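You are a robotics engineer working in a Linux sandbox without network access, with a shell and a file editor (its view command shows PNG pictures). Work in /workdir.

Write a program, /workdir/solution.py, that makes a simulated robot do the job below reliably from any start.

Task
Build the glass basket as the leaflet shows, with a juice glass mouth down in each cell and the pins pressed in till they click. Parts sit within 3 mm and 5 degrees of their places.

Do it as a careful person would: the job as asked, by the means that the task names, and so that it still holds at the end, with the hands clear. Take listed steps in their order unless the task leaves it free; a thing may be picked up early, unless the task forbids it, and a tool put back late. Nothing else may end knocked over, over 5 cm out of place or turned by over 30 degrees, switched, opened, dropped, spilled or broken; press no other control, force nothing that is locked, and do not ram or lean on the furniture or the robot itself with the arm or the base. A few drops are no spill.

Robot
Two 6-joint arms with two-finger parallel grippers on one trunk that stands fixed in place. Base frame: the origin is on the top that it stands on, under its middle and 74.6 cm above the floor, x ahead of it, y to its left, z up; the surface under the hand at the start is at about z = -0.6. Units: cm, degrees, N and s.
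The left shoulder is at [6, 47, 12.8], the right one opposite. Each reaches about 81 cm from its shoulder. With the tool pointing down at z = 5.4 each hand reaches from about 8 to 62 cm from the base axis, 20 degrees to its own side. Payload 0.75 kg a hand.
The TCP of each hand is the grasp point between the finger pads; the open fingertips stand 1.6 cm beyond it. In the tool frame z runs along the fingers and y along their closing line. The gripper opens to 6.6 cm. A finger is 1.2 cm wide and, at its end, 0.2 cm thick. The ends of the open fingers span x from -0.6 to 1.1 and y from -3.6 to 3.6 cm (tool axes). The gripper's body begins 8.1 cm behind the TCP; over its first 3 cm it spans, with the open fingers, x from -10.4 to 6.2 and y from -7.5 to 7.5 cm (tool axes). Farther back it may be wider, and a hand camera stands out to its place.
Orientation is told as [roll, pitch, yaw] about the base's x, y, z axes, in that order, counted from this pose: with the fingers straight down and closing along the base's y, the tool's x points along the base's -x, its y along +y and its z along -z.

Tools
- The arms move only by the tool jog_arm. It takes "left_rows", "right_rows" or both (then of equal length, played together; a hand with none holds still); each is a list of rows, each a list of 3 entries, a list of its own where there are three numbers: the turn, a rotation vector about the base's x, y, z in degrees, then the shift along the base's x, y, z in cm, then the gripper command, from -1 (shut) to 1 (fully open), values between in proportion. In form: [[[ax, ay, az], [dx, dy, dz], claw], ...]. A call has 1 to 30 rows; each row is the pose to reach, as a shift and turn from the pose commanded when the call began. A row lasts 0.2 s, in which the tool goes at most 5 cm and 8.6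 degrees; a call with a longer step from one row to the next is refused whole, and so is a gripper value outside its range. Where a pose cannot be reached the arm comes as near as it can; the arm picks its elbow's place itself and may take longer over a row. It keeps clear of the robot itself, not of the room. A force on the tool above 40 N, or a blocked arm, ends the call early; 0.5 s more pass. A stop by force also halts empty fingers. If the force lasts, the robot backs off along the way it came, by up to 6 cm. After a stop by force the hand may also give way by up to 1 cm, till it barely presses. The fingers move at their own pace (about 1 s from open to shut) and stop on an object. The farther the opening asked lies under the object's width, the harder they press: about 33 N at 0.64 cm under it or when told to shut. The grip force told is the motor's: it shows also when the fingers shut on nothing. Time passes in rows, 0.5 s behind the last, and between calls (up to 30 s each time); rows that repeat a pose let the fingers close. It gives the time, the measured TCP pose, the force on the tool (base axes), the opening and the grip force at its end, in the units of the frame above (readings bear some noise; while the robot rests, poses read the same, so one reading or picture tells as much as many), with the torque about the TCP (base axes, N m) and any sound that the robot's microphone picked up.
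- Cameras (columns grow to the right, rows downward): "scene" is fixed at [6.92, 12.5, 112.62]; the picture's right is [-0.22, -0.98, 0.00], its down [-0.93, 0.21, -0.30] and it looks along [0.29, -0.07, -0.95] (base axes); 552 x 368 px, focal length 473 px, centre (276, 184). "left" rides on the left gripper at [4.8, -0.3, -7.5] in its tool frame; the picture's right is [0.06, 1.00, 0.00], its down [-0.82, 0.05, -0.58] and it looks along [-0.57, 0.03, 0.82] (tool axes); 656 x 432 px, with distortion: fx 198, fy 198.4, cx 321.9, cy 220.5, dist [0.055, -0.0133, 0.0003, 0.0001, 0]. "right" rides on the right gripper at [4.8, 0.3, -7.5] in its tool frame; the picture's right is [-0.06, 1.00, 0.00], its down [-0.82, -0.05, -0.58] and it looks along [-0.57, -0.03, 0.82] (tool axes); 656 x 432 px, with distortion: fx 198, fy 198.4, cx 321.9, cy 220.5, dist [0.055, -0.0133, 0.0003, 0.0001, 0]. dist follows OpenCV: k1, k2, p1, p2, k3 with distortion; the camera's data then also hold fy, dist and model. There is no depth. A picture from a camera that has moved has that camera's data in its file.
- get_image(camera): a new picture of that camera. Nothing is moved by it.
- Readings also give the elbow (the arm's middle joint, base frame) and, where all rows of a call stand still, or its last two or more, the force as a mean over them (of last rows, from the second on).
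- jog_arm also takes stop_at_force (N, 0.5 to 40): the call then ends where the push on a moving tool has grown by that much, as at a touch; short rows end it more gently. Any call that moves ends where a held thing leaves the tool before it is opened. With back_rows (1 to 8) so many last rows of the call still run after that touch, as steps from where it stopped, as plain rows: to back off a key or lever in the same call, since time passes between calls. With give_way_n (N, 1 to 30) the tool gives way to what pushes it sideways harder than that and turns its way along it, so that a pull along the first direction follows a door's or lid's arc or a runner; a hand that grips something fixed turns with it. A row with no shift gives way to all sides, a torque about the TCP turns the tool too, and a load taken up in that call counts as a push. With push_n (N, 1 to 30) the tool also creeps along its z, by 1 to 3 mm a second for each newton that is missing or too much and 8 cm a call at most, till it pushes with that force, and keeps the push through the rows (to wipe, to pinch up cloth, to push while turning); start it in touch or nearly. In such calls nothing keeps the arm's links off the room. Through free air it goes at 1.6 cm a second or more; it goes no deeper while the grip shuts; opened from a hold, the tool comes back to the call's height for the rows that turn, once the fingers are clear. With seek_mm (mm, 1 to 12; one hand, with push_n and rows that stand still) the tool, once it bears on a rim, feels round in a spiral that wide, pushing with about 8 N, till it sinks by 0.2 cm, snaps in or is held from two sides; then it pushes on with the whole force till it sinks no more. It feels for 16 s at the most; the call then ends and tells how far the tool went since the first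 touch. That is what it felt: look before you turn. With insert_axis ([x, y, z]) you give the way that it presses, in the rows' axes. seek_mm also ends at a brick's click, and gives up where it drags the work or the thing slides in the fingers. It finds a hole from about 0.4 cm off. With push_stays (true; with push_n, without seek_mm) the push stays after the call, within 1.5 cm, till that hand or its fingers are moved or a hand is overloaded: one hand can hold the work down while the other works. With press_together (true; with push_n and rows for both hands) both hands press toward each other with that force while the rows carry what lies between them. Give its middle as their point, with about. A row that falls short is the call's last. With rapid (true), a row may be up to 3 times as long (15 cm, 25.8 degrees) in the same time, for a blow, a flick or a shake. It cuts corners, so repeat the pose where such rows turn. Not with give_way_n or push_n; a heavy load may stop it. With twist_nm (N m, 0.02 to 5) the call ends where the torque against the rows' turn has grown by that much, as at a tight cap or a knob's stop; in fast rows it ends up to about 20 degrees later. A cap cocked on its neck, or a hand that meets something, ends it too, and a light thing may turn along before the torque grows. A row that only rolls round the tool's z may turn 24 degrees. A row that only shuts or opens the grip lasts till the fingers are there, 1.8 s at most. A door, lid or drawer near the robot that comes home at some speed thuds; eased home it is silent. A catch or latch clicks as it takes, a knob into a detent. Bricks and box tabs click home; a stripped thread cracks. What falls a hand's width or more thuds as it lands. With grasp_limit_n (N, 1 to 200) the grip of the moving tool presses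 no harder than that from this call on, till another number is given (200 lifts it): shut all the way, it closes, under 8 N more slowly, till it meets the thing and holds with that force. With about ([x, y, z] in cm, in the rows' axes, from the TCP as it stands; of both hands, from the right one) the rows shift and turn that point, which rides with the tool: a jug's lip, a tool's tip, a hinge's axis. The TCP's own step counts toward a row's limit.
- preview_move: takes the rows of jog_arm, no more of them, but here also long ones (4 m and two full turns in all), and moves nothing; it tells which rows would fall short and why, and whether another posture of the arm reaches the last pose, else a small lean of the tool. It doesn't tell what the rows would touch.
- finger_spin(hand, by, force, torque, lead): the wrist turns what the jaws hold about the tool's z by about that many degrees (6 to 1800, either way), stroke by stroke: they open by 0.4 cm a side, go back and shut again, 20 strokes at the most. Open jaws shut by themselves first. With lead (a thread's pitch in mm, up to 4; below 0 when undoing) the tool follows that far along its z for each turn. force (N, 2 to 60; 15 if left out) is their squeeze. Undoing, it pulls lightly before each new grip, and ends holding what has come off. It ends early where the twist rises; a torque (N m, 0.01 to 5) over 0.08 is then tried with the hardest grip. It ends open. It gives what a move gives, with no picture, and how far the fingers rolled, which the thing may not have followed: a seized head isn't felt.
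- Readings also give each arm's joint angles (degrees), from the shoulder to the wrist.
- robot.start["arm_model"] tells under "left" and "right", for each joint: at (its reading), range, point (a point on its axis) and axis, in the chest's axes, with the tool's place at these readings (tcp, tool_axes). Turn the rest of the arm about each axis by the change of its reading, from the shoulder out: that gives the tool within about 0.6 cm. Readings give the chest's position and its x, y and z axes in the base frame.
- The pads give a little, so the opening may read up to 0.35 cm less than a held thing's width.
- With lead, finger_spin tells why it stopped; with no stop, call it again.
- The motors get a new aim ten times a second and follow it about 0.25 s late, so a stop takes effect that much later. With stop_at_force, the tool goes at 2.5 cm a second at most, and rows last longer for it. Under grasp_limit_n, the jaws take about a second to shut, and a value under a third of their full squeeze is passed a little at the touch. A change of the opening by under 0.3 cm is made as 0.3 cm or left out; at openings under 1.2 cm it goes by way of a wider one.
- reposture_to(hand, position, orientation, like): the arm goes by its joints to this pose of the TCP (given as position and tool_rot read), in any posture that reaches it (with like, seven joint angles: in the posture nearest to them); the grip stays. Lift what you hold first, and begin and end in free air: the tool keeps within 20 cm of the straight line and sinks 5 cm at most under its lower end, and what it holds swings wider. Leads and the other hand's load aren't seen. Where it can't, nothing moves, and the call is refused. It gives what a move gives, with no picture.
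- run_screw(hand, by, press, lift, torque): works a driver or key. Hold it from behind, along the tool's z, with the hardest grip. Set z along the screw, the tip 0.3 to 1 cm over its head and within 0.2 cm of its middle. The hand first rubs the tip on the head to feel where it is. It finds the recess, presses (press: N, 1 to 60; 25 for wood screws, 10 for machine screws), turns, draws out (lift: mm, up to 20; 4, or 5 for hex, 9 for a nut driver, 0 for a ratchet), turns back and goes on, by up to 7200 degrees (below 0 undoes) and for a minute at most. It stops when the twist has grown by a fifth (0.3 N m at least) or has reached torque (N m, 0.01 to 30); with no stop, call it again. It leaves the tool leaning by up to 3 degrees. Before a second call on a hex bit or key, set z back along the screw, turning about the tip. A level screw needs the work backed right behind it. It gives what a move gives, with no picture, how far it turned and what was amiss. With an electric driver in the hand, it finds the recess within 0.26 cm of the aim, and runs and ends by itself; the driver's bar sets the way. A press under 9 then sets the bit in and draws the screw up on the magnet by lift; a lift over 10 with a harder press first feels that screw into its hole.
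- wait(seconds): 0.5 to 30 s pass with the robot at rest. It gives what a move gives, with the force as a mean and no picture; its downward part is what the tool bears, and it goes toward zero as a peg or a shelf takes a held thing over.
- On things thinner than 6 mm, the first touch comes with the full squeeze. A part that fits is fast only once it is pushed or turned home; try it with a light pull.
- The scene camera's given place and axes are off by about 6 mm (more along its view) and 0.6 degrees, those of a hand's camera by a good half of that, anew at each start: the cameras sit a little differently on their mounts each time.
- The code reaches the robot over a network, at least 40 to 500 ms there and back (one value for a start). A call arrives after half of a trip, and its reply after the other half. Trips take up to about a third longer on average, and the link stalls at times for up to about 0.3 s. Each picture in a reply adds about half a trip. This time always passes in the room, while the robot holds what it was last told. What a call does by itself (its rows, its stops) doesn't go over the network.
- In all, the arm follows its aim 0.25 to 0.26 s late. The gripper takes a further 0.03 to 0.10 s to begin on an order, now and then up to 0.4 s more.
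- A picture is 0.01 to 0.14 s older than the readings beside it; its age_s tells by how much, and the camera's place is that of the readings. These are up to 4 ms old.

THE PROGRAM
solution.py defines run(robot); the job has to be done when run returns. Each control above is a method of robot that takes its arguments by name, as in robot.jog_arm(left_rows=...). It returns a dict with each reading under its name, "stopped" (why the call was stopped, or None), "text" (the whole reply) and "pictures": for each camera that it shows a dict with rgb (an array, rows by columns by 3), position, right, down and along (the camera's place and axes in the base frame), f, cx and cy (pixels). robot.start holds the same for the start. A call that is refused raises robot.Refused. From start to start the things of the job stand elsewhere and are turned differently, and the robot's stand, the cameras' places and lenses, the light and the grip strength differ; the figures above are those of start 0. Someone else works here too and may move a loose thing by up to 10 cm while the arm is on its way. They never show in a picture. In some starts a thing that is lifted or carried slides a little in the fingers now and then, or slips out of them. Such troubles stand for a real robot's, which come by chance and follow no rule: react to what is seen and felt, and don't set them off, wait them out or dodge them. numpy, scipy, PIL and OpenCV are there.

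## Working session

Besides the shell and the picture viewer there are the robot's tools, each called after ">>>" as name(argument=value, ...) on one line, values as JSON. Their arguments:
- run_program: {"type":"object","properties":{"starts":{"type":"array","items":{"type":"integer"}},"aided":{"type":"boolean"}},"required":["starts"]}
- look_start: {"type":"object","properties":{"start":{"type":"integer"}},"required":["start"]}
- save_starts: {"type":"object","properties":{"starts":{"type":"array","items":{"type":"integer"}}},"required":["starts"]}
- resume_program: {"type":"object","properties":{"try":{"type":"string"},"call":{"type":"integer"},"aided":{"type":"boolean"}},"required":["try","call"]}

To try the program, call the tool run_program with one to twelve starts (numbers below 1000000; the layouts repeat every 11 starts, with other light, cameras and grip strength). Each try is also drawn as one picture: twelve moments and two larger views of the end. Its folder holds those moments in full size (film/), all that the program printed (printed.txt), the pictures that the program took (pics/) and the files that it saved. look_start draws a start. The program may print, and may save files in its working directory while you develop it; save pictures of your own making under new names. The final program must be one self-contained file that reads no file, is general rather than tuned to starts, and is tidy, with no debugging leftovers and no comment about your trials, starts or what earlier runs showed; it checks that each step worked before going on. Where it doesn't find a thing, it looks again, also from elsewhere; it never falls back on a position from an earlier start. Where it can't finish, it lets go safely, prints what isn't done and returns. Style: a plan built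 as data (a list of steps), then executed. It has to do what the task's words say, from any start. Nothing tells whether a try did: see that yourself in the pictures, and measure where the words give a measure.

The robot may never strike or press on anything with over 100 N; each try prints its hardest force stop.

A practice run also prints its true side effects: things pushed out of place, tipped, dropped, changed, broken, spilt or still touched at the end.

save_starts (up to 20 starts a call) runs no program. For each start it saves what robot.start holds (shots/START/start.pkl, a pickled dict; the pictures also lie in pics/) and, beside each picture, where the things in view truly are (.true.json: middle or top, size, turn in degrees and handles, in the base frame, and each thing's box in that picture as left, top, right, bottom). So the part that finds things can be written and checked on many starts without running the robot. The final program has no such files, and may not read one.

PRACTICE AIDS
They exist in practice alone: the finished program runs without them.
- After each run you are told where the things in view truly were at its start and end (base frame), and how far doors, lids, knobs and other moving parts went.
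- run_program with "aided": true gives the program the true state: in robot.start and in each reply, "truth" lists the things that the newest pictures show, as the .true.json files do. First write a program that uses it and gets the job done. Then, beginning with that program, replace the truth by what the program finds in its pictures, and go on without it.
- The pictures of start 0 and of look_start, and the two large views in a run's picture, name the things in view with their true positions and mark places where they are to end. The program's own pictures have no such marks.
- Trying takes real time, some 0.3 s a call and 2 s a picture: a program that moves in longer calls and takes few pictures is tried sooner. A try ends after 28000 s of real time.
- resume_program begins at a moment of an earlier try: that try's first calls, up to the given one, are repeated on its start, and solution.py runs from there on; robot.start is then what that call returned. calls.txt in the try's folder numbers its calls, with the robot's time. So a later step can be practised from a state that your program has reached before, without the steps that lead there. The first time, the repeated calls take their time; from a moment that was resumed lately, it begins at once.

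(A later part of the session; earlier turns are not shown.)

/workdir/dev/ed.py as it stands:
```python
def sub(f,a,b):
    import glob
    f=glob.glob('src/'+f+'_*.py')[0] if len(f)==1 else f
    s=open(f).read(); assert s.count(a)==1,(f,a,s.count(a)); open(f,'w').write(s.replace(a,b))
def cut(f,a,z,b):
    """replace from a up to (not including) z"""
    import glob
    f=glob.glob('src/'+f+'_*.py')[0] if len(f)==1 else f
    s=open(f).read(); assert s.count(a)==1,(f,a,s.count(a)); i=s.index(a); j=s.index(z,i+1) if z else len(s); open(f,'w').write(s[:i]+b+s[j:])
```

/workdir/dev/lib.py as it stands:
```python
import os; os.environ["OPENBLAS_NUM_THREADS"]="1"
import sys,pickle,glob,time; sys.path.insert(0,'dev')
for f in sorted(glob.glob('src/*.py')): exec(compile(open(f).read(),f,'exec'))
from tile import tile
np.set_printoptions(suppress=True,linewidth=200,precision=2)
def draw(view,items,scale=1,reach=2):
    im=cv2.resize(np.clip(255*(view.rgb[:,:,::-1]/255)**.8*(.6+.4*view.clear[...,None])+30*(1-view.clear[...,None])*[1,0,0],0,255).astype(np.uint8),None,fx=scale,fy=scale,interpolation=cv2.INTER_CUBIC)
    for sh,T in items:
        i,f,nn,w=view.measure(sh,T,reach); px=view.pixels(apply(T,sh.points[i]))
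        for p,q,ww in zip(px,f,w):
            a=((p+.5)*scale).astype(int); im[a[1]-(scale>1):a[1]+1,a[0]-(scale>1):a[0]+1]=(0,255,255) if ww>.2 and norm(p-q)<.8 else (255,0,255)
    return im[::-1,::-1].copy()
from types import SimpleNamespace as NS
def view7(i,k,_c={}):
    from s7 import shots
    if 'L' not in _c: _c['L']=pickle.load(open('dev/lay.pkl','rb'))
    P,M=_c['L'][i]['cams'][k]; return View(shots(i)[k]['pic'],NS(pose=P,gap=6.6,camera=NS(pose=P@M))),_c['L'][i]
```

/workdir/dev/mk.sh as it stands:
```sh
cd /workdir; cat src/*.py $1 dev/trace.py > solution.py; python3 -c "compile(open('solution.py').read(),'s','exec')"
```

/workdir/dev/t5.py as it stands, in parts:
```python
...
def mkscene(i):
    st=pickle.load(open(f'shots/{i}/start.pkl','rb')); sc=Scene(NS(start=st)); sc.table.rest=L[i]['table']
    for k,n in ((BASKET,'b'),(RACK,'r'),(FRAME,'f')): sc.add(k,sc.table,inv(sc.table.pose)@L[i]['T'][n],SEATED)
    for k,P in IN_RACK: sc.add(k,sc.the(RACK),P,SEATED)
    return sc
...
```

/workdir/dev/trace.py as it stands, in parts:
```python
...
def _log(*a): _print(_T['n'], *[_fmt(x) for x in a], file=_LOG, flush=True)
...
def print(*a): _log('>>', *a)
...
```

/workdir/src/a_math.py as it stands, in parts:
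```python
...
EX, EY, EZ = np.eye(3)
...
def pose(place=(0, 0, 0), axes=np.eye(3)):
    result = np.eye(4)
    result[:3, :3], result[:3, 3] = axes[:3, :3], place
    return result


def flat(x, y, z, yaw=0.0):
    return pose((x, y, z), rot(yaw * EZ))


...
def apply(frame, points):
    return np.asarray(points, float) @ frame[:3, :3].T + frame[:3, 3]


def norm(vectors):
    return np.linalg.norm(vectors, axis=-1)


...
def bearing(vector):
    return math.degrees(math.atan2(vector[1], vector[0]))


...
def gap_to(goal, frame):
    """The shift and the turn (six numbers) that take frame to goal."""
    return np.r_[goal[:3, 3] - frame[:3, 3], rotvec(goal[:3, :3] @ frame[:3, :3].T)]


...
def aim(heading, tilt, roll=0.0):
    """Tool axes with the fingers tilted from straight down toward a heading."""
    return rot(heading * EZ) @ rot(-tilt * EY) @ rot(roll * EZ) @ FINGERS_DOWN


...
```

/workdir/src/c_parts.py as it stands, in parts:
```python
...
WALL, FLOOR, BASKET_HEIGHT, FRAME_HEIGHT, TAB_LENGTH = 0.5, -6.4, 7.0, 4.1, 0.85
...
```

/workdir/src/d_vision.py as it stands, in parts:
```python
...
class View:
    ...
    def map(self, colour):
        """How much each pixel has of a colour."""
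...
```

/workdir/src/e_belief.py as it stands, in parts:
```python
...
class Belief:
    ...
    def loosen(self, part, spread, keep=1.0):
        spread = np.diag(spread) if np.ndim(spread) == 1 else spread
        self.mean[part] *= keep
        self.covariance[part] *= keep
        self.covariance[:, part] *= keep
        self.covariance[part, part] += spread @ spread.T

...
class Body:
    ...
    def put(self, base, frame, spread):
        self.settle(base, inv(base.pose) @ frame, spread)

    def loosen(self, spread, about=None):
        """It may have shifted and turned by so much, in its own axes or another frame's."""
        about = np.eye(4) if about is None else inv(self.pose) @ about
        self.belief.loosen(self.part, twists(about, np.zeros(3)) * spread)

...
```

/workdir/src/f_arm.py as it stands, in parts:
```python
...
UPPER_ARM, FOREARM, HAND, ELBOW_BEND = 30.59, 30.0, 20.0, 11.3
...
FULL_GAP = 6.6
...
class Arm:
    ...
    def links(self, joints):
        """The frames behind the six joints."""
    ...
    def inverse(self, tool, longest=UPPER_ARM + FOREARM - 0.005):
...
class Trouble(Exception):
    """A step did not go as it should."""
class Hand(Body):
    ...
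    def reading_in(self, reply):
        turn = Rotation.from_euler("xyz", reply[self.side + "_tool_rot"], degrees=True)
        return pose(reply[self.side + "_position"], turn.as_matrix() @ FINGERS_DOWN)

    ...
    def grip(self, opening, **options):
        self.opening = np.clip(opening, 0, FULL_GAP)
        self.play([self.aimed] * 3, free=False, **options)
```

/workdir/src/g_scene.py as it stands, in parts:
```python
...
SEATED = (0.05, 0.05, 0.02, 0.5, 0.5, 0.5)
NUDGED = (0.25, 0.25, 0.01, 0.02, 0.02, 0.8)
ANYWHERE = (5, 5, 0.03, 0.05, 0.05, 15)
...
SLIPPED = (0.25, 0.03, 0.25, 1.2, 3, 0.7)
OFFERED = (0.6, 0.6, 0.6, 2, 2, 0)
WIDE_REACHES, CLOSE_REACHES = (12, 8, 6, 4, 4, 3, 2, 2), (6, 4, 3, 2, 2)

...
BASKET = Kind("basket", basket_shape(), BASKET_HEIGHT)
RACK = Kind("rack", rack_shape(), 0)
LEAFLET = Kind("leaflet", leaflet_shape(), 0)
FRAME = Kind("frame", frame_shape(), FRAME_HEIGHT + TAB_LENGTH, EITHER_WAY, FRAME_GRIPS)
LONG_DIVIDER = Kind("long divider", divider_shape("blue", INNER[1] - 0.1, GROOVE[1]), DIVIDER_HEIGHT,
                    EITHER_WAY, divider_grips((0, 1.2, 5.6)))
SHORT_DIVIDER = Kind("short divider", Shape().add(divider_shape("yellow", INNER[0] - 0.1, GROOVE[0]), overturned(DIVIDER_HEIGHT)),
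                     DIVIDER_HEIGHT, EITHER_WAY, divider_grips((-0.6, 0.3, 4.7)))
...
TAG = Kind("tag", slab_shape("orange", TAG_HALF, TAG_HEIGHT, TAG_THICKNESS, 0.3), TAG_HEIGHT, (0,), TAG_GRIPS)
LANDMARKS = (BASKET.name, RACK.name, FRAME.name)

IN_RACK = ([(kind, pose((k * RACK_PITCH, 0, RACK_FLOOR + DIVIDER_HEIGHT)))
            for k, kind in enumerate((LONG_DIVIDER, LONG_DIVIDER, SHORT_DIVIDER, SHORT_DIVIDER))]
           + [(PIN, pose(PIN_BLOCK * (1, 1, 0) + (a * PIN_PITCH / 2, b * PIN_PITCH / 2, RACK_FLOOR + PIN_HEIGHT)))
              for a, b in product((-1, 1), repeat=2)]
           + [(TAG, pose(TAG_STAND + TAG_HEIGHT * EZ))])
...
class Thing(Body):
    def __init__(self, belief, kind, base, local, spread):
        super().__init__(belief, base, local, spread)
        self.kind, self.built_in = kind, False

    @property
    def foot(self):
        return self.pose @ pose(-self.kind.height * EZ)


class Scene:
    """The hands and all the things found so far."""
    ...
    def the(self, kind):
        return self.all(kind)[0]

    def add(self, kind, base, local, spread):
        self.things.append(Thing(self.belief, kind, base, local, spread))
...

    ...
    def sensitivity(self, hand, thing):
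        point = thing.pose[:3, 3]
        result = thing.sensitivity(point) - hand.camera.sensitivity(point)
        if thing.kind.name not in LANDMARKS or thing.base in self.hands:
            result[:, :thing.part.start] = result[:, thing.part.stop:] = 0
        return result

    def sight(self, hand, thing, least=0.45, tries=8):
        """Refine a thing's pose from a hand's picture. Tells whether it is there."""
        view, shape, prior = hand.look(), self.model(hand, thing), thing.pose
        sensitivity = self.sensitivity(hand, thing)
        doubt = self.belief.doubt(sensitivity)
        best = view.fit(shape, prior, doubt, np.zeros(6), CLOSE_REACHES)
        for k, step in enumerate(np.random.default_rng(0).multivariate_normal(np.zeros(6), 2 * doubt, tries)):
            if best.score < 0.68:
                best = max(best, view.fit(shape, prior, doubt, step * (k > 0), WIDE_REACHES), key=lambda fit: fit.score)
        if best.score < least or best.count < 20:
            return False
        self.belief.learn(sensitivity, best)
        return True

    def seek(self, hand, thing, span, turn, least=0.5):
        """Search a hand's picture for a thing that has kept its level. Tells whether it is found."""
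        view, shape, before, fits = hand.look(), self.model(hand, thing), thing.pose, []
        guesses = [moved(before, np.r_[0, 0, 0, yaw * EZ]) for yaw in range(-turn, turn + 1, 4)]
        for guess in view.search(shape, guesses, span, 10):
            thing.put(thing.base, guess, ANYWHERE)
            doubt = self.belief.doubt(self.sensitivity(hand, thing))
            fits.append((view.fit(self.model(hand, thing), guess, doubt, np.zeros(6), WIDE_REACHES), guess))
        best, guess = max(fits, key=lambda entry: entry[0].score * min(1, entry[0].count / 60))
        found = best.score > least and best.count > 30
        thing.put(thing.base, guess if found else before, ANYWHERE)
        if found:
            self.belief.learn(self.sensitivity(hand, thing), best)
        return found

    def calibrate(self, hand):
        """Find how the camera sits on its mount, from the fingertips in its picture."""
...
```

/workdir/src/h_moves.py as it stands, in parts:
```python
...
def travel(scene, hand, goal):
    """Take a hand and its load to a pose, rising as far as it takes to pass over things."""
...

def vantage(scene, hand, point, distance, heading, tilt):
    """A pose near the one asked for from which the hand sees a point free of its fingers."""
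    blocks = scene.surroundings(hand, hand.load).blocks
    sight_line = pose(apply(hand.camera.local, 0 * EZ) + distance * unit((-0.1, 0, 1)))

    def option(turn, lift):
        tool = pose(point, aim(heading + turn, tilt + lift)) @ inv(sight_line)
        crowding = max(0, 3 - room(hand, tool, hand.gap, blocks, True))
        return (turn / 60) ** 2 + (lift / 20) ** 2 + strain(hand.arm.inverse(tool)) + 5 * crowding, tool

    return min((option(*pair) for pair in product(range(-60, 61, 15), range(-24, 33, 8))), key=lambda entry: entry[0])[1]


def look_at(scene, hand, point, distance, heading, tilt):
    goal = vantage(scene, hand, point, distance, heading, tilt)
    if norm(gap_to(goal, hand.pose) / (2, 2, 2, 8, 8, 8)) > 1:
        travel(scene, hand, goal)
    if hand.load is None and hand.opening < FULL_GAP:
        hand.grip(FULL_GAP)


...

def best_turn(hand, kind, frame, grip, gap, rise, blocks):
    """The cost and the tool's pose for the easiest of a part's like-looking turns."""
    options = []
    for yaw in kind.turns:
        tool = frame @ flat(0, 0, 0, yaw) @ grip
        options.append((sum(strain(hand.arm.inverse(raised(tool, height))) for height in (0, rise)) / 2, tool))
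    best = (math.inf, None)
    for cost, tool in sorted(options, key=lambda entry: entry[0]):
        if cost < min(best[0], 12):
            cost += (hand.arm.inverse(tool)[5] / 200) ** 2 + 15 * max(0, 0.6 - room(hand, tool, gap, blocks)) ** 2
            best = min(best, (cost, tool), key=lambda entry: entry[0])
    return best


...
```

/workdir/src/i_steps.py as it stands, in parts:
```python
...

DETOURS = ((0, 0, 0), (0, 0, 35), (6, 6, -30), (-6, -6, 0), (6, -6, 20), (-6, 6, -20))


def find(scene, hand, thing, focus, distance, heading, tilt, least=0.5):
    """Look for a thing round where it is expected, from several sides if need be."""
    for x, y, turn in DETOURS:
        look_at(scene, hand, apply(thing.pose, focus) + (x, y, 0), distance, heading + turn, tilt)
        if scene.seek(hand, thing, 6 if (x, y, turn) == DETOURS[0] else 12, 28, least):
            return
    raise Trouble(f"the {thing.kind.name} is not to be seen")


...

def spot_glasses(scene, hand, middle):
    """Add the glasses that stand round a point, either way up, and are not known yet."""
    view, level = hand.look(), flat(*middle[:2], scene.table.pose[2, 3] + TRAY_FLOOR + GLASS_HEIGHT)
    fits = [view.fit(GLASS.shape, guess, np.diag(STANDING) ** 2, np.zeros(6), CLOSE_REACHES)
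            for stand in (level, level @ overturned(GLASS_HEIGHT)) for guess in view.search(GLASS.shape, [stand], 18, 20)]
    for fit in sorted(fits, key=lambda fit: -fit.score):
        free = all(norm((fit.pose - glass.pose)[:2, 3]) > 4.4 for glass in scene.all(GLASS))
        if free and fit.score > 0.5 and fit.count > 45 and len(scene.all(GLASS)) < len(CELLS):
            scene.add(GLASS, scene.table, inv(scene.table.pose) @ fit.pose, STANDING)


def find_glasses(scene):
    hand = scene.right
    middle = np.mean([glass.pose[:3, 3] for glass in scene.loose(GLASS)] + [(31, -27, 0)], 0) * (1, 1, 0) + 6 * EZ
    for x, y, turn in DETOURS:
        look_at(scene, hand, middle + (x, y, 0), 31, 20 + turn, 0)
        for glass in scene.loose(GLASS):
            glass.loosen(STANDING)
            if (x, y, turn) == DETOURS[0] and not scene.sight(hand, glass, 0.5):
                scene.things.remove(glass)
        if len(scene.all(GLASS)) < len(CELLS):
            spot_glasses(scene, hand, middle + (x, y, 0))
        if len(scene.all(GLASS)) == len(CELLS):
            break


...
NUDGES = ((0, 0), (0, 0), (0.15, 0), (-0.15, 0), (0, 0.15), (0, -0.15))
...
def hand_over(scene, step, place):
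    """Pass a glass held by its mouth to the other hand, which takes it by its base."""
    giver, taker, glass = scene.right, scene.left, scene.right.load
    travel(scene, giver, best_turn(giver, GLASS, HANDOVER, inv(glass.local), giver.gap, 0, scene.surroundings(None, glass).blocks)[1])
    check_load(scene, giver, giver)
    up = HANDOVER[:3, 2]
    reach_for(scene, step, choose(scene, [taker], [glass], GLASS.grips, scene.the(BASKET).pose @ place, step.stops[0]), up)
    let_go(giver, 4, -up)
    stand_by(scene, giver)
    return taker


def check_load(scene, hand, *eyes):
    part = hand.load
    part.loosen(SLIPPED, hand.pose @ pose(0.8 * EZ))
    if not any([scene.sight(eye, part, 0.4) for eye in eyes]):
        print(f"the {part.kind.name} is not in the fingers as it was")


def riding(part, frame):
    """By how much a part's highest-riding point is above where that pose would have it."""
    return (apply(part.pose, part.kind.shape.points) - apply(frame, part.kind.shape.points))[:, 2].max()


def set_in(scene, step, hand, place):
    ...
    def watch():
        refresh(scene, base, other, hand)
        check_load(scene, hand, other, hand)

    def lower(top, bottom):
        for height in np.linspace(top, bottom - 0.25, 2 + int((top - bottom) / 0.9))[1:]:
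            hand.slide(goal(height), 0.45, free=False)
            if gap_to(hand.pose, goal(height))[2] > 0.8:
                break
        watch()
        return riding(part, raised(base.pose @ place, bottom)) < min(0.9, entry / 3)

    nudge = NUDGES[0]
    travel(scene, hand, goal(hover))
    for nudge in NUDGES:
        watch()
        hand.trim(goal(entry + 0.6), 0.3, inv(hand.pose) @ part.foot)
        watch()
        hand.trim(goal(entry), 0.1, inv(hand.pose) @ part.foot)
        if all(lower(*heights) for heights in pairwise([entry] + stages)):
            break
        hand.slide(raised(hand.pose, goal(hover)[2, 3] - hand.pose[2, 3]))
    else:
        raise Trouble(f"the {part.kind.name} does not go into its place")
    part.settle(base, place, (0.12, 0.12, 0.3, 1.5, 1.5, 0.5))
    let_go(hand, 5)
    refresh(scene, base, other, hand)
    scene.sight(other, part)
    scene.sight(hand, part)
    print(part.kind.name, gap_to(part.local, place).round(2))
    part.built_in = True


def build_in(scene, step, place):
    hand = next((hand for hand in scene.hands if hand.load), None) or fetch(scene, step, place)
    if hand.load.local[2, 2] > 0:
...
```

```bash
cd /workdir && cat > /tmp/p.py <<'E'
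import sys; sys.path.insert(0,'dev')
from ed import *
cut('h','def look_at(','def best_turn','''def take_up(scene, hand, goal):
    """Go to about a pose, to look from there."""
    if norm(gap_to(goal, hand.pose) / (2.5, 2.5, 2.5, 8, 8, 8)) > 1:
        travel(scene, hand, goal)
    if hand.load is None and hand.opening < FULL_GAP:
        hand.grip(FULL_GAP)


def stand_by(scene, hand):
    """Park a hand on its own side, where it sees the basket across a corner."""
    side = np.sign(hand.arm.shoulder[1])
    x, y, z = scene.the(BASKET).pose[:3, 3]
    take_up(scene, hand, pose((max(x - 17, 13), y + 15 * side, z + 24), aim(-76 * side, 37)))


''')
cut('h','def vantage(','    blocks = scene','''def look_at(scene, hand, point, distance, tilt, turned=0):
    """Take a hand to where it sees a point free of its fingers, about as asked."""
    heading = 0.75 * bearing(point - hand.arm.shoulder) + turned
''')
sub('h','''    return min((option(*pair) for pair in product(range(-60, 61, 15), range(-24, 33, 8))), key=lambda entry: entry[0])[1]''','''    options = [option(*pair) for pair in product(range(-60, 61, 15), range(-24, 33, 8))]
    take_up(scene, hand, min(options, key=lambda entry: entry[0])[1])''')
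cut('i','def find(','def spot_glasses','''def find(scene, hand, thing):
    """Look for a big thing round where it is expected, from several sides if need be."""
    focus, tilt = OVERVIEWS[thing.kind.name]
    for x, y, turn in DETOURS:
        look_at(scene, hand, apply(thing.pose, focus) + (x, y, 0), 32, tilt, turn)
        if scene.seek(hand, thing):
            return
    raise Trouble(f"the {thing.kind.name} is not to be seen")


def survey(scene):
    """Find the big things. Seeing them from several postures also shows how each arm's readings are off."""
    left, right = scene.hands
    for hand in scene.hands:
        scene.calibrate(hand)
    frame = scene.add(FRAME, scene.table, flat(33, 35, FRAME.height), ANYWHERE)
    leaflet = scene.add(LEAFLET, scene.table, flat(52, 36, 0), ANYWHERE)
    basket = scene.add(BASKET, scene.table, flat(32, 2, BASKET_HEIGHT), ANYWHERE)
    rack = scene.add(RACK, scene.table, flat(50, 2, 0), ANYWHERE)
    for kind, local in IN_RACK:
        scene.add(kind, rack, local, SEATED)
    for thing in (frame, leaflet, basket, rack):
        find(scene, left, thing)
    for hand in scene.hands:
        stand_by(scene, hand)
        if not scene.sight(hand, basket, SURE, 30):
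            find(scene, hand, basket)
    look_at(scene, right, apply(rack.pose, (4, -10, 3)), 30, 35, -15)
    if not scene.sight(right, rack, SURE):
        find(scene, right, rack)


def refresh(scene, thing, hand, watcher=None):
    """Bring a big thing up to date. Whether it has been moved shows best to a hand that watches from afar."""
    root = thing.root
    root.loosen(NUDGED)
    if watcher and not (scene.sight(watcher, root, SURE) or scene.seek(watcher, root)):
        raise Trouble(f"the {root.kind.name} is not to be seen")
    if not scene.sight(hand, root) and not watcher:
        raise Trouble(f"the {root.kind.name} is not where it was")
    if thing is not root:
        scene.sight(hand, thing, 0.3)


''')
sub('i','(6, -6, 20), (-6, 6, -20))\n','(6, -6, 20), (-6, 6, -20))\nOVERVIEWS = {"frame": (0 * EZ, 5), "leaflet": (-8 * EY, 25), "basket": (0 * EZ, 20), "rack": ((4, -6, 3), 35)}\n')
sub('i','31, 20 + turn, 0)','31, 0, turn - 10)')
sub('i','''        refresh(scene, base, other, hand)
        check_load(scene, hand, other, hand)''','''        refresh(scene, base, hand, other)
        check_load(scene, hand, other)''')
sub('i','''    refresh(scene, base, other, hand)
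    scene.sight(other, part)
    scene.sight(hand, part)
''','''    refresh(scene, base, hand, other)
    inspect(scene, part, hand, other)
''')
sub('i','''    part.built_in = True
''','''    part.built_in = True
    if part.kind is FRAME:
        part.put(scene.table, part.pose, NUDGED)
        base.put(part, base.pose, SEATED)
''')
sub('i','check_load(scene, giver, giver)','check_load(scene, giver)')
cut('i','def check_load','def riding','''def inspect(scene, part, hand, *watchers):
    """Look at a part at a hand's fingertips. That hand sees a divider only edge on, which tells nothing."""
    eyes = watchers if part.kind.name in DIVIDERS else watchers + (hand,)
    return any([scene.sight(eye, part) for eye in eyes])


def check_load(scene, hand, *watchers):
    part = hand.load
    part.loosen(SLIPPED, hand.pose @ pose(0.8 * EZ))
    if not inspect(scene, part, hand, *watchers):
        print(f"the {part.kind.name} is not in the fingers as it was")


''')
sub('g','LANDMARKS = ','DIVIDERS = (LONG_DIVIDER.name, SHORT_DIVIDER.name)\nLANDMARKS = ')
sub('g','WIDE_REACHES, CLOSE','SURE = 0.6\nWIDE_REACHES, CLOSE')
sub('g','''    @property
    def foot''','''    @property
    def root(self):
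        return self.base.root if isinstance(self.base, Thing) else self

    @property
    def foot''')
sub('g','def seek(self, hand, thing, span, turn, least=0.5):','def seek(self, hand, thing):')
sub('g','range(-turn, turn + 1, 4)','range(-32, 33, 4)')
sub('g','guesses, span, 10)','guesses, 12, 10)')
sub('g','best.score > least and best.count > 30','best.score > 0.55 and best.count > 30')
sub('g','least=0.45, tries=8','least=0.42, tries=8')
sub('g','if thing.kind.name not in LANDMARKS or thing.base in self.hands:','if thing.kind.name not in LANDMARKS or thing.base is not self.table:')
sub('i','for nudge in NUDGES:','for nudge in NUDGES[:3]:')
E
python3 /tmp/p.py; sh dev/mk.sh
```

```text
(no output)
```

>>> run_program(starts=[0,1,3,4,5,8])

```text
start 0: the program ran to its end; ended at 28 s after 11 calls; force stops 0; side effects: none; picture: runs/011_start0/film.png
truly, at the start (base frame, cm): 
truly, at the end (base frame, cm): 
~^^^^^^^^^^^^^^^^^^
  File "solution.py", line 1321, in new
    try: r = old(*a, **k)
             ~~~^^^^^^^^^
  File "solution.py", line 727, in play
    raise Trouble(f"the {self.side} arm was stopped: {reply['stopped']}")
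<run_path>.Trouble: the left arm was stopped: stopped in row 19 (left hand): the arm was blocked (upper arm on something outside); the commanded pose is now the measured one

built 0 troubles 1 11 the left arm was stopped: stopped in row 19 (left hand): the arm was blocked (upper arm

start 1: the program ran to its end; ended at 27 s after 11 calls; force stops 0; side effects: none; picture: runs/011_start1/film.png
truly, at the start (base frame, cm): 
truly, at the end (base frame, cm): 
~^^^^^^^^^^^^^^^^^^
  File "solution.py", line 1321, in new
    try: r = old(*a, **k)
             ~~~^^^^^^^^^
  File "solution.py", line 727, in play
    raise Trouble(f"the {self.side} arm was stopped: {reply['stopped']}")
<run_path>.Trouble: the left arm was stopped: stopped in row 20 (left hand): the arm was blocked (upper arm on something outside); the commanded pose is now the measured one

built 0 troubles 1 11 the left arm was stopped: stopped in row 20 (left hand): the arm was blocked (upper arm

start 3: the program ran to its end; ended at 685 s after 452 calls; force stops 0; side effects: none; picture: runs/011_start3/film.png
truly, at the start (base frame, cm): 
truly, at the end (base frame, cm): glass basket middle [27.8, 8.0, 2.5], turned -92.0 degrees; long divider middle [31.5, 7.9, 2.4], turned -92.0 degrees; short divider middle [28.4, 11.7, 2.4], turned -2.0 degrees; long divider middle [24.8, 8.1, 2.4], turned -92.0 degrees; short divider middle [28.0, 4.2, 2.4], turned -2.0 degrees; juice glass middle [28.3, 15.6, 4.2], turned -62.0 degrees; juice glass middle [35.1, 15.3, 4.2], turned -61.0 degrees; juice glass middle [21.7, 16.1, 4.2], turned -77.0 degrees; juice glass middle [34.8, 7.7, 4.2], turned 132.0 degrees; juice glass middle [28.0, -21.2, 4.1],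 turned 90.0 degrees; juice glass middle [28.0, -29.7, 4.1], turned 90.0 degrees; juice glass middle [21.6, 8.2, 4.2], turned 89.0 degrees; juice glass middle [36.5, -21.3, 4.1], turned 90.0 degrees; juice glass middle [28.1, 8.0, 4.2], turned 117.0 degrees; basket extender middle [32.5, 40.7, 1.5], turned -87.0 degrees; basket tag middle [49.9, -21.0, 2.5], turned -93.0 degrees
built 10 troubles 2 451 the glass is not where it was

start 4: the program ran to its end; ended at 1003 s after 573 calls; force stops 0; side effects: gr extender is still touched; picture: runs/011_start4/film.png
truly, at the start (base frame, cm): 
truly, at the end (base frame, cm): glass basket middle [32.6, 6.3, 3.2], turned -86.0 degrees; long divider middle [47.8, 3.9, 3.3], turned -82.0 degrees; short divider middle [32.8, 10.1, 3.1], turned 4.0 degrees; long divider middle [29.7, 6.1, 3.1], turned -86.0 degrees; short divider middle [33.3, 2.5, 3.1], turned 4.0 degrees; juice glass middle [39.1, 14.2, 4.9], turned -48.0 degrees; juice glass middle [32.5, 13.6, 4.9], turned -96.0 degrees; juice glass middle [25.8, 13.5, 4.9], turned -77.0 degrees; juice glass middle [26.3, 5.7, 4.9], turned 72.0 degrees; juice glass middle [33.5, -1.4, 4.9], turned 101.0 degrees; juice glass middle [26.9, -1.8, 4.9], turned 71.0 degrees; juice glass middle [39.5, 6.8, 4.9], turned 71.0 degrees; juice glass middle [33.1, 6.8, 4.9], turned 117.0 degrees; juice glass middle [40.1, -1.1, 4.9], turned 101.0 degrees; basket extender middle [32.8, 6.3, 10.5], turned -86.0 degrees; basket tag middle [55.2, -22.3, 3.2], turned -82.0 degrees
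built 13 troubles 3 573 the basket is not to be seen

start 5: the program ran to its end; ended at 29 s after 11 calls; force stops 0; side effects: none; picture: runs/011_start5/film.png
truly, at the start (base frame, cm): 
truly, at the end (base frame, cm): 
~^^^^^^^^^^^^^^^^^^
  File "solution.py", line 1321, in new
    try: r = old(*a, **k)
             ~~~^^^^^^^^^
  File "solution.py", line 727, in play
    raise Trouble(f"the {self.side} arm was stopped: {reply['stopped']}")
<run_path>.Trouble: the left arm was stopped: stopped in row 22 (left hand): the arm was blocked (upper arm on something outside); the commanded pose is now the measured one

built 0 troubles 1 11 the left arm was stopped: stopped in row 22 (left hand): the arm was blocked (upper arm

start 8: the program ran to its end; ended at 27 s after 11 calls; force stops 0; side effects: none; picture: runs/011_start8/film.png
truly, at the start (base frame, cm): 
truly, at the end (base frame, cm): 
~^^^^^^^^^^^^^^^^^^
  File "solution.py", line 1321, in new
    try: r = old(*a, **k)
             ~~~^^^^^^^^^
  File "solution.py", line 727, in play
    raise Trouble(f"the {self.side} arm was stopped: {reply['stopped']}")
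<run_path>.Trouble: the left arm was stopped: stopped in row 23 (left hand): the arm was blocked (upper arm on something outside); the commanded pose is now the measured one

built 0 troubles 1 11 the left arm was stopped: stopped in row 23 (left hand): the arm was blocked (upper arm
```

```bash
cd /workdir; grep -E '^(9|11|13) travel' runs/011_start[0348]/log.txt | cut -c10-130; python3 - <<'E'
import sys; sys.path.insert(0,'dev')
from t5 import *
for i in (0,1,5,8,3,4):
    sc=mkscene(i); x,y,z=sc.the(BASKET).pose[:3,3]; q=sc.left.arm.inverse(pose((max(x-17,13),y+15,z+24),aim(-76,37))); print(i,q.round(),sc.left.arm.links(q)[2][:3,3])
E
grep -E '>>|\?\?|choose|!!' runs/011_start4/log.txt | cut -c1-110; ls runs/011_start0/film
```

```text
start0/log.txt:9 travel left [43.7 3.73 23.3] off [.17 .09 -.18 .34 -.06 .07] q [-52 22 67 11 61 -22]
start3/log.txt:9 travel left [43.6 3.47 22.9] off [.12 -.03 -.22 -.32 -.16 -.34] q [-52 21 68 11 56 -20]
start3/log.txt:11 travel left [13 22.9 30.1] off [-.11 .1 .62 .01 .52 -.44] q [-71 -43 118 -4 67 6]
start3/log.txt:13 travel right [13 -7.36 30] off [.03 -.02 -.55 -.8 .53 .64] q [81 -14 100 -3 58 5]
start4/log.txt:9 travel left [27.5 6.75 29.8] off [.09 -.15 .02 .01 .42 .38] q [-65 8 68 7 83 -19]
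start4/log.txt:11 travel left [43.9 3.27 23.4] off [.01 .17 -.32 -.19 .29 -.16] q [-52 22 66 12 57 -22]
start4/log.txt:13 travel left [16.5 21.5 30.4] off [-.28 .02 .47 -.34 .84 -.32] q [-61 -38 115 -10 65 15]
start8/log.txt:9 travel left [43.5 3.36 23] off [-.15 .15 -.19 -.04 .12 -.07] q [-53 21 68 10 57 -20]
0 [-73. -25. 108.  -2.  60.   4.] [ 3.8  53.94 42.51]
1 [-62. -35. 114.  -9.  65.  15.] [ 0.32 57.83 40.86]
5 [-79. -25. 107.   2.  61.  -4.] [ 4.62 54.29 42.48]
8 [-75. -39. 117.  -1.  64.   1.] [ 2.29 60.49 40.  ]
3 [-72. -43. 119.  -3.  67.   4.] [ 1.1  62.14 38.94]
4 [-59. -37. 116. -11.  66.  18.] [-0.95 58.53 40.27]
18 == choose long divider 0.2 left tip [0 -1.2 -1.9] tilt 20 skew 0 from [50.8 4.99 5.88]
28 !! stopped in row 4 (left hand): the held thing left the tool; the commanded pose is now the measured one {
28 ?? TROUBLE the left arm was stopped: stopped in row 4 (left hand): the held thing left the tool; the comman
31 >> the long divider is not in the fingers as it was
34 >> the long divider is not in the fingers as it was
41 >> the long divider is not in the fingers as it was
48 >> the long divider is not in the fingers as it was
53 >> long divider [0 0 0 0 0 0]
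53 == choose long divider 0.5 left tip [0 -1.2 -1.9] tilt 30 skew 0 from [53.9 4.92 5.93]
88 >> long divider [.08 -.1 -.16 -.37 -.75 -.15]
88 == choose short divider 1.2 left tip [0 -4.7 -1.66] tilt 30 skew 4 from [56.8 4.85 5.95]
123 >> short divider [-.03 .04 -.05 1.57 .34 .1]
123 == choose short divider 2.5 left tip [0 -4.7 -1.42] tilt 30 skew 8 from [59.8 4.73 5.95]
124 !! None {'left hand out of reach, approached as far as the arm can': 'row 24 (row 24: the arm is stretched
138 !! None {'left hand out of reach, approached as far as the arm can': 'row 1 (row 1: the arm is stretched; 
141 !! None {'left hand out of reach, approached as far as the arm can': 'row 1 (row 1: the arm is stretched; 
167 >> short divider [.03 .03 .06 .79 .44 .15]
169 == choose glass 0.0 right tip [0 0 -6.6] tilt 180 skew 0 from [24.5 -15.6 .49]
181 == choose glass 0.0 left tip [.16 0 -2.49] tilt 10 skew 0 from [41.9 3.17 24.8]
222 >> glass [-0 -.17 .05 .04 -.21 -.01]
224 == choose glass 0.0 right tip [0 0 -6.6] tilt 180 skew 0 from [23.3 -24.1 .76]
235 == choose glass 0.0 left tip [.16 0 -2.49] tilt 10 skew 0 from [42.5 3.64 24.9]
274 >> glass [-.02 -.31 .14 .31 -.3 -.02]
286 == choose glass 0.3 right tip [-.21 0 -6.62] tilt 170 skew 0 from [22.2 -32.6 .32]
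297 == choose glass 0.0 left tip [.16 0 -2.49] tilt 10 skew 0 from [42.4 3.47 24.8]
334 >> glass [-0 .05 .01 .05 -1.59 .01]
336 == choose glass 0.5 right tip [.52 0 -2.34] tilt 35 skew 0 from [41.3 -18.2 9.28]
371 >> glass [-.15 .02 .14 .65 -.81 -.01]
373 == choose glass 0.1 right tip [.31 0 -2.45] tilt 20 skew 0 from [40.1 -26.7 9.47]
406 >> glass [.26 .2 -.08 -.72 -4.11 0]
408 == choose glass 0.0 right tip [.31 0 -2.45] tilt 20 skew 0 from [32.9 -17.2 9.44]
444 >> glass [-.14 -.1 .19 -1.43 -1.75 -.02]
446 == choose glass 0.0 right tip [.31 0 -2.45] tilt 20 skew 0 from [38.9 -35.1 9.32]
479 >> glass [0 -.22 .04 .14 .23 -.02]
481 == choose glass 0.0 right tip [.16 0 -2.49] tilt 10 skew 0 from [31.8 -25.6 9.47]
515 >> glass [-.04 -.09 .08 -.36 .15 -.04]
517 == choose glass 0.2 right tip [.16 0 -2.49] tilt 10 skew 0 from [30.6 -34 9.56]
551 >> glass [.02 .05 .15 -.22 .46 -.04]
551 == choose frame 0.2 left tip [0 11.6 -2.6] tilt 0 skew 0 from [38.8 38.6 4.58]
568 ?? TROUBLE the basket is not to be seen
573 ?? TROUBLE the basket is not to be seen
00_0s.png
01_0s.png
02_9s.png
03_9s.png
04_15s.png
05_15s.png
06_20s.png
07_20s.png
08_28s.png
09_28s.png
10_28s.png
11_28s.png
```

View /workdir/runs/011_start4/film.png

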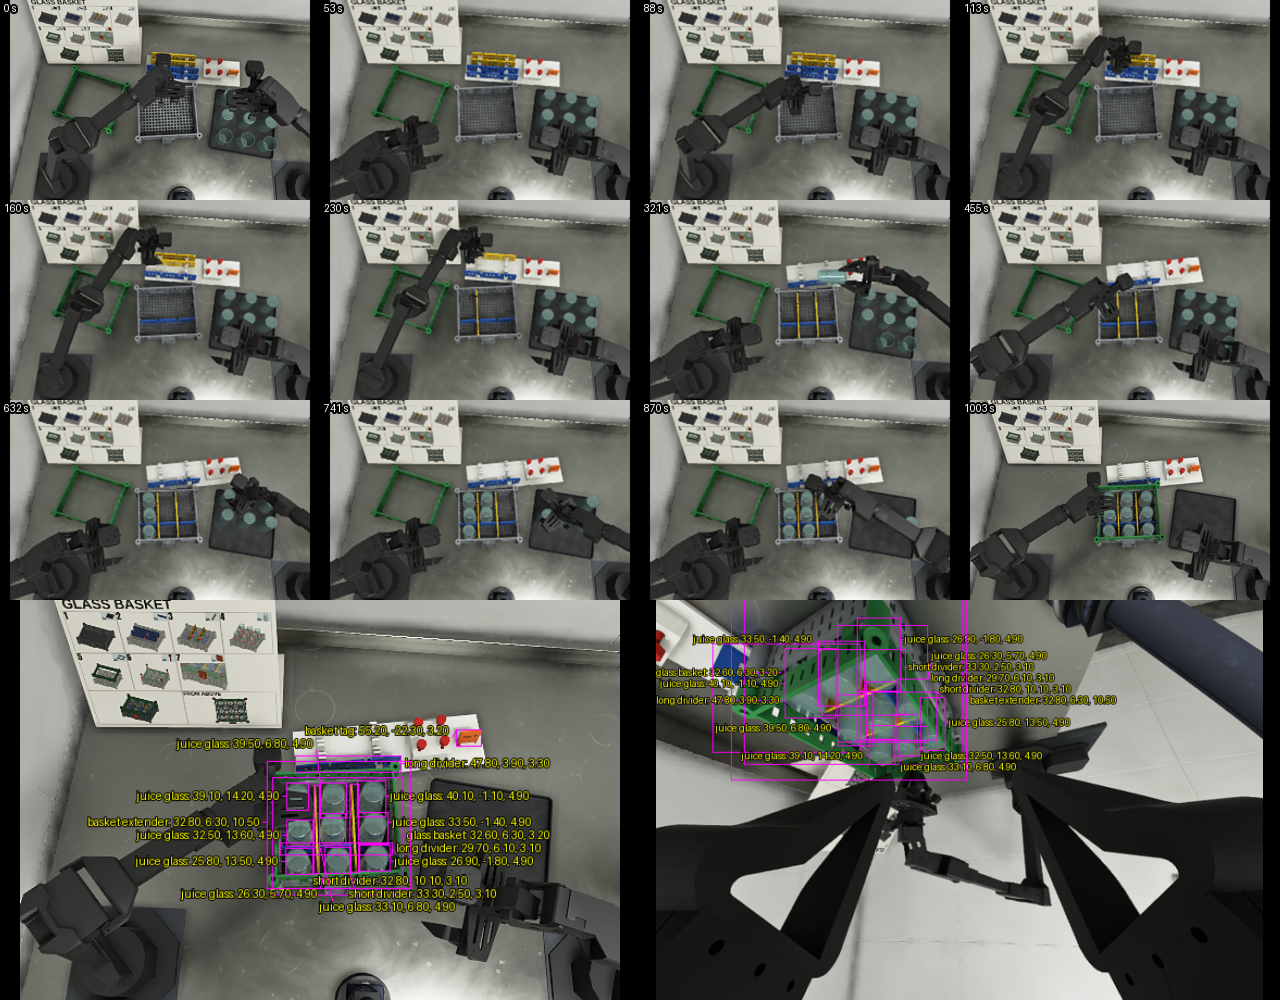

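```bash
cd /workdir && awk '($1>=26&&$1<=28)||($1>=124&&$1<=143)||$1>=553' runs/011_start4/log.txt | cut -c1-150; for s in left right; do grep "sight $s.*basket" runs/011_start4/log.txt | awk '{printf "%s ", substr($7,3)}'; echo; done; awk '$1>=440' runs/011_start3/log.txt | cut -c1-130
```

```text
26 grip left 0 0.3 25.0 moved [-.04 -.07 .01 0 -0 -0]
27 slide left [50.9 6.53 8.93] off [.02 -.24 .04 -.05 -.22 -.03] F [-1 .5 -3.5] gap 0.3
28 !! stopped in row 4 (left hand): the held thing left the tool; the commanded pose is now the measured one {'stopped in row 4 (left hand)': 'the hel
28 ?? TROUBLE the left arm was stopped: stopped in row 4 (left hand): the held thing left the tool; the commanded pose is now the measured one
124 !! None {'left hand out of reach, approached as far as the arm can': 'row 24 (row 24: the arm is stretched; short by 1.7 cm and 0.0 degrees)'}
124 travel left [60 9.9 10] off [-1.03 .64 2.06 .07 3.03 .07] q [-28 60 17 -24 84 63]
125 sight left pic125 rack True 0.54 n820 x9 [.48 .12 -.01 .21 .12 .03] at [51.3 5.16 -.45]
125 sight left pic125 short divider True 0.55 n197 x9 [.02 -0 -.01 .19 .29 .13] at [60.3 4.77 5.96]
126 grip left 1.7 1.7 0.0 moved [.02 -.17 .23 .1 -.45 .04]
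127 slide left [60.4 9.94 8.34] off [-.39 -.03 .69 .26 .44 -.2] F [-3.7 1.7 .2] gap 1.7
128 slide left [60.4 9.94 8.34] off [-.22 .03 -1.97 .6 1.4 -.29] F [9.1 -4.4 -.6] gap 1.7
129 slide left [60.4 9.94 8.34] off [.21 .35 1.8 -.55 -.95 .46] F [7.5 -4.4 -1.5] gap 1.7
130 slide left [60.4 9.94 8.34] off [-.01 -.09 -.13 .15 .04 -.03] F [-3.5 1.4 .6] gap 1.7
131 slide left [60.4 9.94 6.13] off [-.26 -.3 .45 -.27 -.06 -.54] F [15 -8.6 -.5] gap 1.7
132 slide left [60.4 9.94 6.13] off [.1 .31 -.35 -.07 .1 .19] F [6.4 -3.1 2.9] gap 1.7
133 slide left [60.4 9.94 6.13] off [-.05 -.16 .32 .23 -.28 -.34] F [-11.7 6.7 -.9] gap 1.7
134 slide left [60.4 9.94 6.13] off [.18 .03 .17 -.16 -.15 .11] F [6.2 -4.7 -1.4] gap 1.7
135 slide left [60.4 9.94 6.13] off [.05 .09 .03 -.16 -.06 .49] F [-1.8 -.4 -2.2] gap 1.7
136 grip left 0 0.38 24.9 moved [-.19 -.26 0 .05 .35 .1]
137 slide left [60.3 9.78 9.56] off [-.31 -.13 -1.64 .95 1.12 .09] F [3.3 -3.5 -3.7] gap 0.3
138 !! None {'left hand out of reach, approached as far as the arm can': 'row 1 (row 1: the arm is stretched; short by 2.4 cm and 1.0 degrees)'}
138 travel left [29.5 2.66 14.4] off [30.5 7.04 -6.48 5.49 -3.86 -96] q [-28 65 14 -23 80 63]
139 sight right pic139 basket True 0.65 n673 x9 [-0 0 -0 -0 0 .03] at [34.2 6.92 6.54]
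140 sight left pic140 basket False 0.00 n0 x9 [0 0 0 0 0 0] at [34.2 6.92 6.54]
140 sight right pic139 short divider True 0.56 n272 x9 [.02 -.12 -.64 4.26 1.62 -.28] at [59.9 4.59 7.04]
141 !! None {'left hand out of reach, approached as far as the arm can': 'row 1 (row 1: the arm is stretched; short by 1.6 cm and 5.0 degrees)'}
142 slide left [29.3 2.61 13.2] off [23.1 6.47 -3.87 9.43 .08 -67.4] F [11.4 -1.8 2.3] gap 0.8
553 travel left [42.4 49.6 8.68] off [-.19 -.05 -.03 -.07 -.02 -.2] q [3 6 110 1 62 19]
554 sight left pic554 frame True 0.49 n304 x9 [.09 .1 .11 -.16 .09 -.03] at [38.9 38.7 4.61]
555 grip left 2.1 2.15 0.0 moved [.02 0 .02 .1 -.02 0]
556 slide left [42.5 49.6 7.01] off [-.33 -.04 .13 -.23 -.12 -.14] F [.2 .2 2.4] gap 2.15
557 slide left [42.5 49.6 7.01] off [-.16 .05 -.06 .17 .11 .37] F [-5 .4 -.7] gap 2.15
558 slide left [42.5 49.6 3.61] off [-0 -.12 .18 -.17 .32 -.06] F [1.2 -.3 2.2] gap 2.15
559 slide left [42.5 49.6 3.61] off [-.07 -.1 -.08 -.15 0 -.04] F [2.3 0 2.1] gap 2.15
560 slide left [42.5 49.6 3.61] off [.04 .11 -.03 .17 .02 -.04] F [-4.6 .1 -.2] gap 2.15
561 slide left [42.5 49.6 3.61] off [.03 -.03 -0 -.17 -.09 .15] F [4.1 .9 -.6] gap 2.15
562 grip left 0 0.45 24.7 moved [0 0 0 0 0 0]
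563 slide left [42.5 49.6 6.61] off [.02 -.02 -.11 -.07 -0 -.08] F [-.5 -.5 -6.1] gap 0.45
564 travel left [32.3 17.9 15.7] off [.48 .32 -.07 2.4 -.3 -.18] q [-49 8 94 3 78 -54]
565 sight right pic565 basket True 0.72 n335 x2 [.01 .06 -.04 -.02 .01 .14] at [32.8 6.37 6.64]
566 sight left pic566 basket True 0.51 n142 x9 [-.04 .01 -.06 .2 .01 -.15] at [32.8 6.36 6.65]
566 sight right pic565 frame True 0.46 n816 x9 [.03 -.06 -.23 1.6 -.18 -.35] at [33.3 6.55 16]
566 sight left pic566 frame True 0.57 n56 x9 [.01 .03 -.06 -.15 .09 .11] at [33.3 6.59 16]
567 slide left [32.2 17.9 11.8] off [.01 .19 -.03 .75 -.23 .03] F [.6 -1.5 .6] gap 0.45
568 sight right pic568 basket False 0.46 n261 x9 [-.01 -.03 0 .03 -.02 -.09] at [32.8 6.36 6.65]
568 seek right pic568 basket False 0.42 n275 x10 [-.02 -.03 .01 .04 -.02 -.04] at [32.8 6.36 6.65]
568 ?? TROUBLE the basket is not to be seen
569 travel left [32.2 17.9 15.7] off [.08 -.08 -.16 .2 .15 -.03] q [-49 7 96 0 75 -54]
570 sight right pic570 basket True 0.71 n335 x1 [0 0 -0 0 -0 0] at [32.8 6.36 6.64]
571 sight left pic571 basket True 0.43 n100 x9 [.01 .05 .03 .06 .02 .16] at [32.8 6.37 6.65]
571 sight right pic570 frame True 0.46 n826 x9 [-.04 -.01 .08 .23 .04 .08] at [32.8 6.24 16.6]
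571 sight left pic571 frame True 0.73 n54 x1 [-.01 .01 -.04 -.2 .15 .09] at [32.8 6.25 16.6]
572 slide left [32.3 17.9 11.8] off [-.18 .04 .11 -.08 .26 .1] F [1.1 -1 1.6] gap 0.45
573 sight right pic573 basket False 0.49 n253 x9 [-0 -.03 0 .01 -.02 -.12] at [32.8 6.37 6.65]
573 seek right pic573 basket False 0.47 n159 x10 [2.43 7.53 -.01 -.01 .02 -.15] at [32.8 6.37 6.65]
573 ?? TROUBLE the basket is not to be seen
573 cal [.86 .08 -.21 -1.06 1.97 1.39 .06 .09 -.06 .02] [.57 -.24 -.26 -.57 -.24 2.06 -.19 .06 -.12 .18] table -0.4482726562399455 cpu 136.77388578
67 70 71 63 67 63 66 58 72 71 70 64 63 62 80 60 00 65 54 58 65 72 73 67 77 76 60 56 57 60 62 63 56 55 42 58 64 64 69 69 69 67 67 64 68 69 64 58 62 63 59 63 65 66 65 65 64 65 64 61 62 63 64 71 68 71 51 43 
69 68 69 65 65 64 61 62 62 66 67 72 71 68 70 65 65 46 80 80 82 70 70 72 71 71 68 65 64 66 66 69 74 77 75 75 83 77 74 66 66 83 73 67 63 70 70 67 73 78 69 76 70 69 71 67 72 67 67 64 64 66 61 56 52 52 72 46 71 49 
440 grip right 6.6 6.61 0.0 moved [.07 -.03 .18 .07 .06 .04]
441 sight left pic441 basket True 0.76 n386 x1 [.01 -0 0 .01 -0 .02] at [28 7.92 5.95]
442 sight right pic442 basket True 0.65 n402 x9 [-.05 -0 -.02 .03 -.04 .07] at [28 7.92 5.95]
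442 sight left pic441 glass True 0.66 n56 x9 [.03 -0 .21 -.35 -1.53 -.01] at [21.4 8.19 8.75]
442 sight right pic442 glass True 0.56 n81 x9 [.02 -.01 -.03 .31 1.12 -0] at [21.4 8.18 8.72]
442 >> glass [.05 -.01 .18 -.02 -.41 -.01]
443 travel right [32.2 -24.3 29.3] off [.18 .07 .46 .16 .11 -.36] q [41 -1 78 -0 103 19]
444 sight right pic444 glass True 0.99 n72 x1 [.05 -.05 -.09 -1.59 .08 .02] at [27.7 -29.6 8.75]
444 sight right pic444 glass True 0.81 n87 x1 [.04 -.03 -.05 .23 .25 .01] at [36.1 -21.2 8.91]
444 sight right pic444 glass True 0.99 n72 x1 [.05 -.03 .07 2.34 -.53 -0] at [27.7 -21.2 8.89]
444 == choose glass 0.0 right tip [.16 0 -2.49] tilt 10 skew 0 from [27.7 -21.2 8.89]
445 travel right [27.9 -20.9 13] off [-.25 -.4 .02 .06 .7 -.36] q [47 -9 120 6 56 -1]
446 sight right pic446 glass False 0.30 n84 x9 [.09 -.15 -.09 -1.54 -1.32 -.02] at [27.7 -21.2 8.89]
446 ?? TROUBLE the glass is not where it was
447 travel right [13 -7.08 29.9] off [.32 .28 -.1 -.05 -.04 .35] q [81 -13 99 -4 57 5]
448 travel right [32.2 -24.3 29.3] off [.13 .15 .07 -.04 -.41 .08] q [41 -1 79 -1 102 19]
449 sight right pic449 glass True 0.99 n72 x1 [.03 0 .01 -1 .44 .01] at [27.7 -29.6 8.76]
449 sight right pic449 glass True 0.84 n87 x1 [.02 .01 -.01 .02 -.1 -0] at [36.1 -21.2 8.9]
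449 sight right pic449 glass True 0.99 n72 x1 [.03 .01 -.07 1.65 .33 .01] at [27.7 -21.2 8.82]
449 == choose glass 0.0 right tip [.16 0 -2.49] tilt 10 skew 0 from [27.7 -21.2 8.82]
450 travel right [27.9 -20.9 13] off [-.31 -.35 .09 .09 .33 -.17] q [46 -9 121 7 54 -2]
451 sight right pic451 glass False 0.27 n85 x9 [.29 -.07 -.28 -.8 -.76 -.01] at [27.7 -21.2 8.82]
451 ?? TROUBLE the glass is not where it was
452 travel right [13 -7.08 29.9] off [.16 .36 -.25 -.15 -.02 -.05] q [82 -13 99 -4 57 6]
452 cal [.05 -.16 .22 -.02 .63 -.47 -.03 -.05 -.06 .02] [-.08 -.55 .22 .21 .23 .61 -.17 .07 -.01 .22] table -1.0569070267569 cpu 6
```

```bash
cd /workdir
python3 dev/show.py 011_start3 2 2 446:170,170,500,432 439:170,170,500,432 2>/dev/null || python3 dev/show.py 011_start3 2 2 446:170,170,500,432 $(grep 'sight right.*glass' runs/011_start3/log.txt | awk '$1<440{n=$1} END{print n}'):170,170,500,432; cp v/a.png v/b.png && python3 dev/show.py 011_start4 2 2 568:270,170,600,432 566:170,170,500,432 && python3 -c "
import cv2,numpy as np; cv2.imwrite('v/a.png',np.vstack([cv2.imread('v/b.png'),cv2.imread('v/a.png')]))"
cat > dev/e6.py <<'E'

def run(robot):
    sc=Scene(robot); out={}
    for h in sc.hands:
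        for d in ((60,0,0),(0,-60*np.sign(h.arm.shoulder[1]),0),(0,0,60),(40,-40*np.sign(h.arm.shoulder[1]),-30)):
            r=robot.preview_move(**{h.side+'_rows':[[[0,0,0],list(map(float,d)),1]]})
            w=apply(h.arm.reading,-HAND*EZ)+d-h.arm.shoulder; w2=h.arm.reading[:3,3]+HAND*EZ+d-h.arm.shoulder
            _log(h.side,d,round(norm(w)-60.59,2),round(norm(w2)-60.59,2),r['text'][:150].replace('\n',' '))
        _log(robot.start[h.side+'_position'],robot.start[h.side+'_tool_rot'])
E
sh dev/mk.sh dev/e6.py
```

```text
(no output)
```

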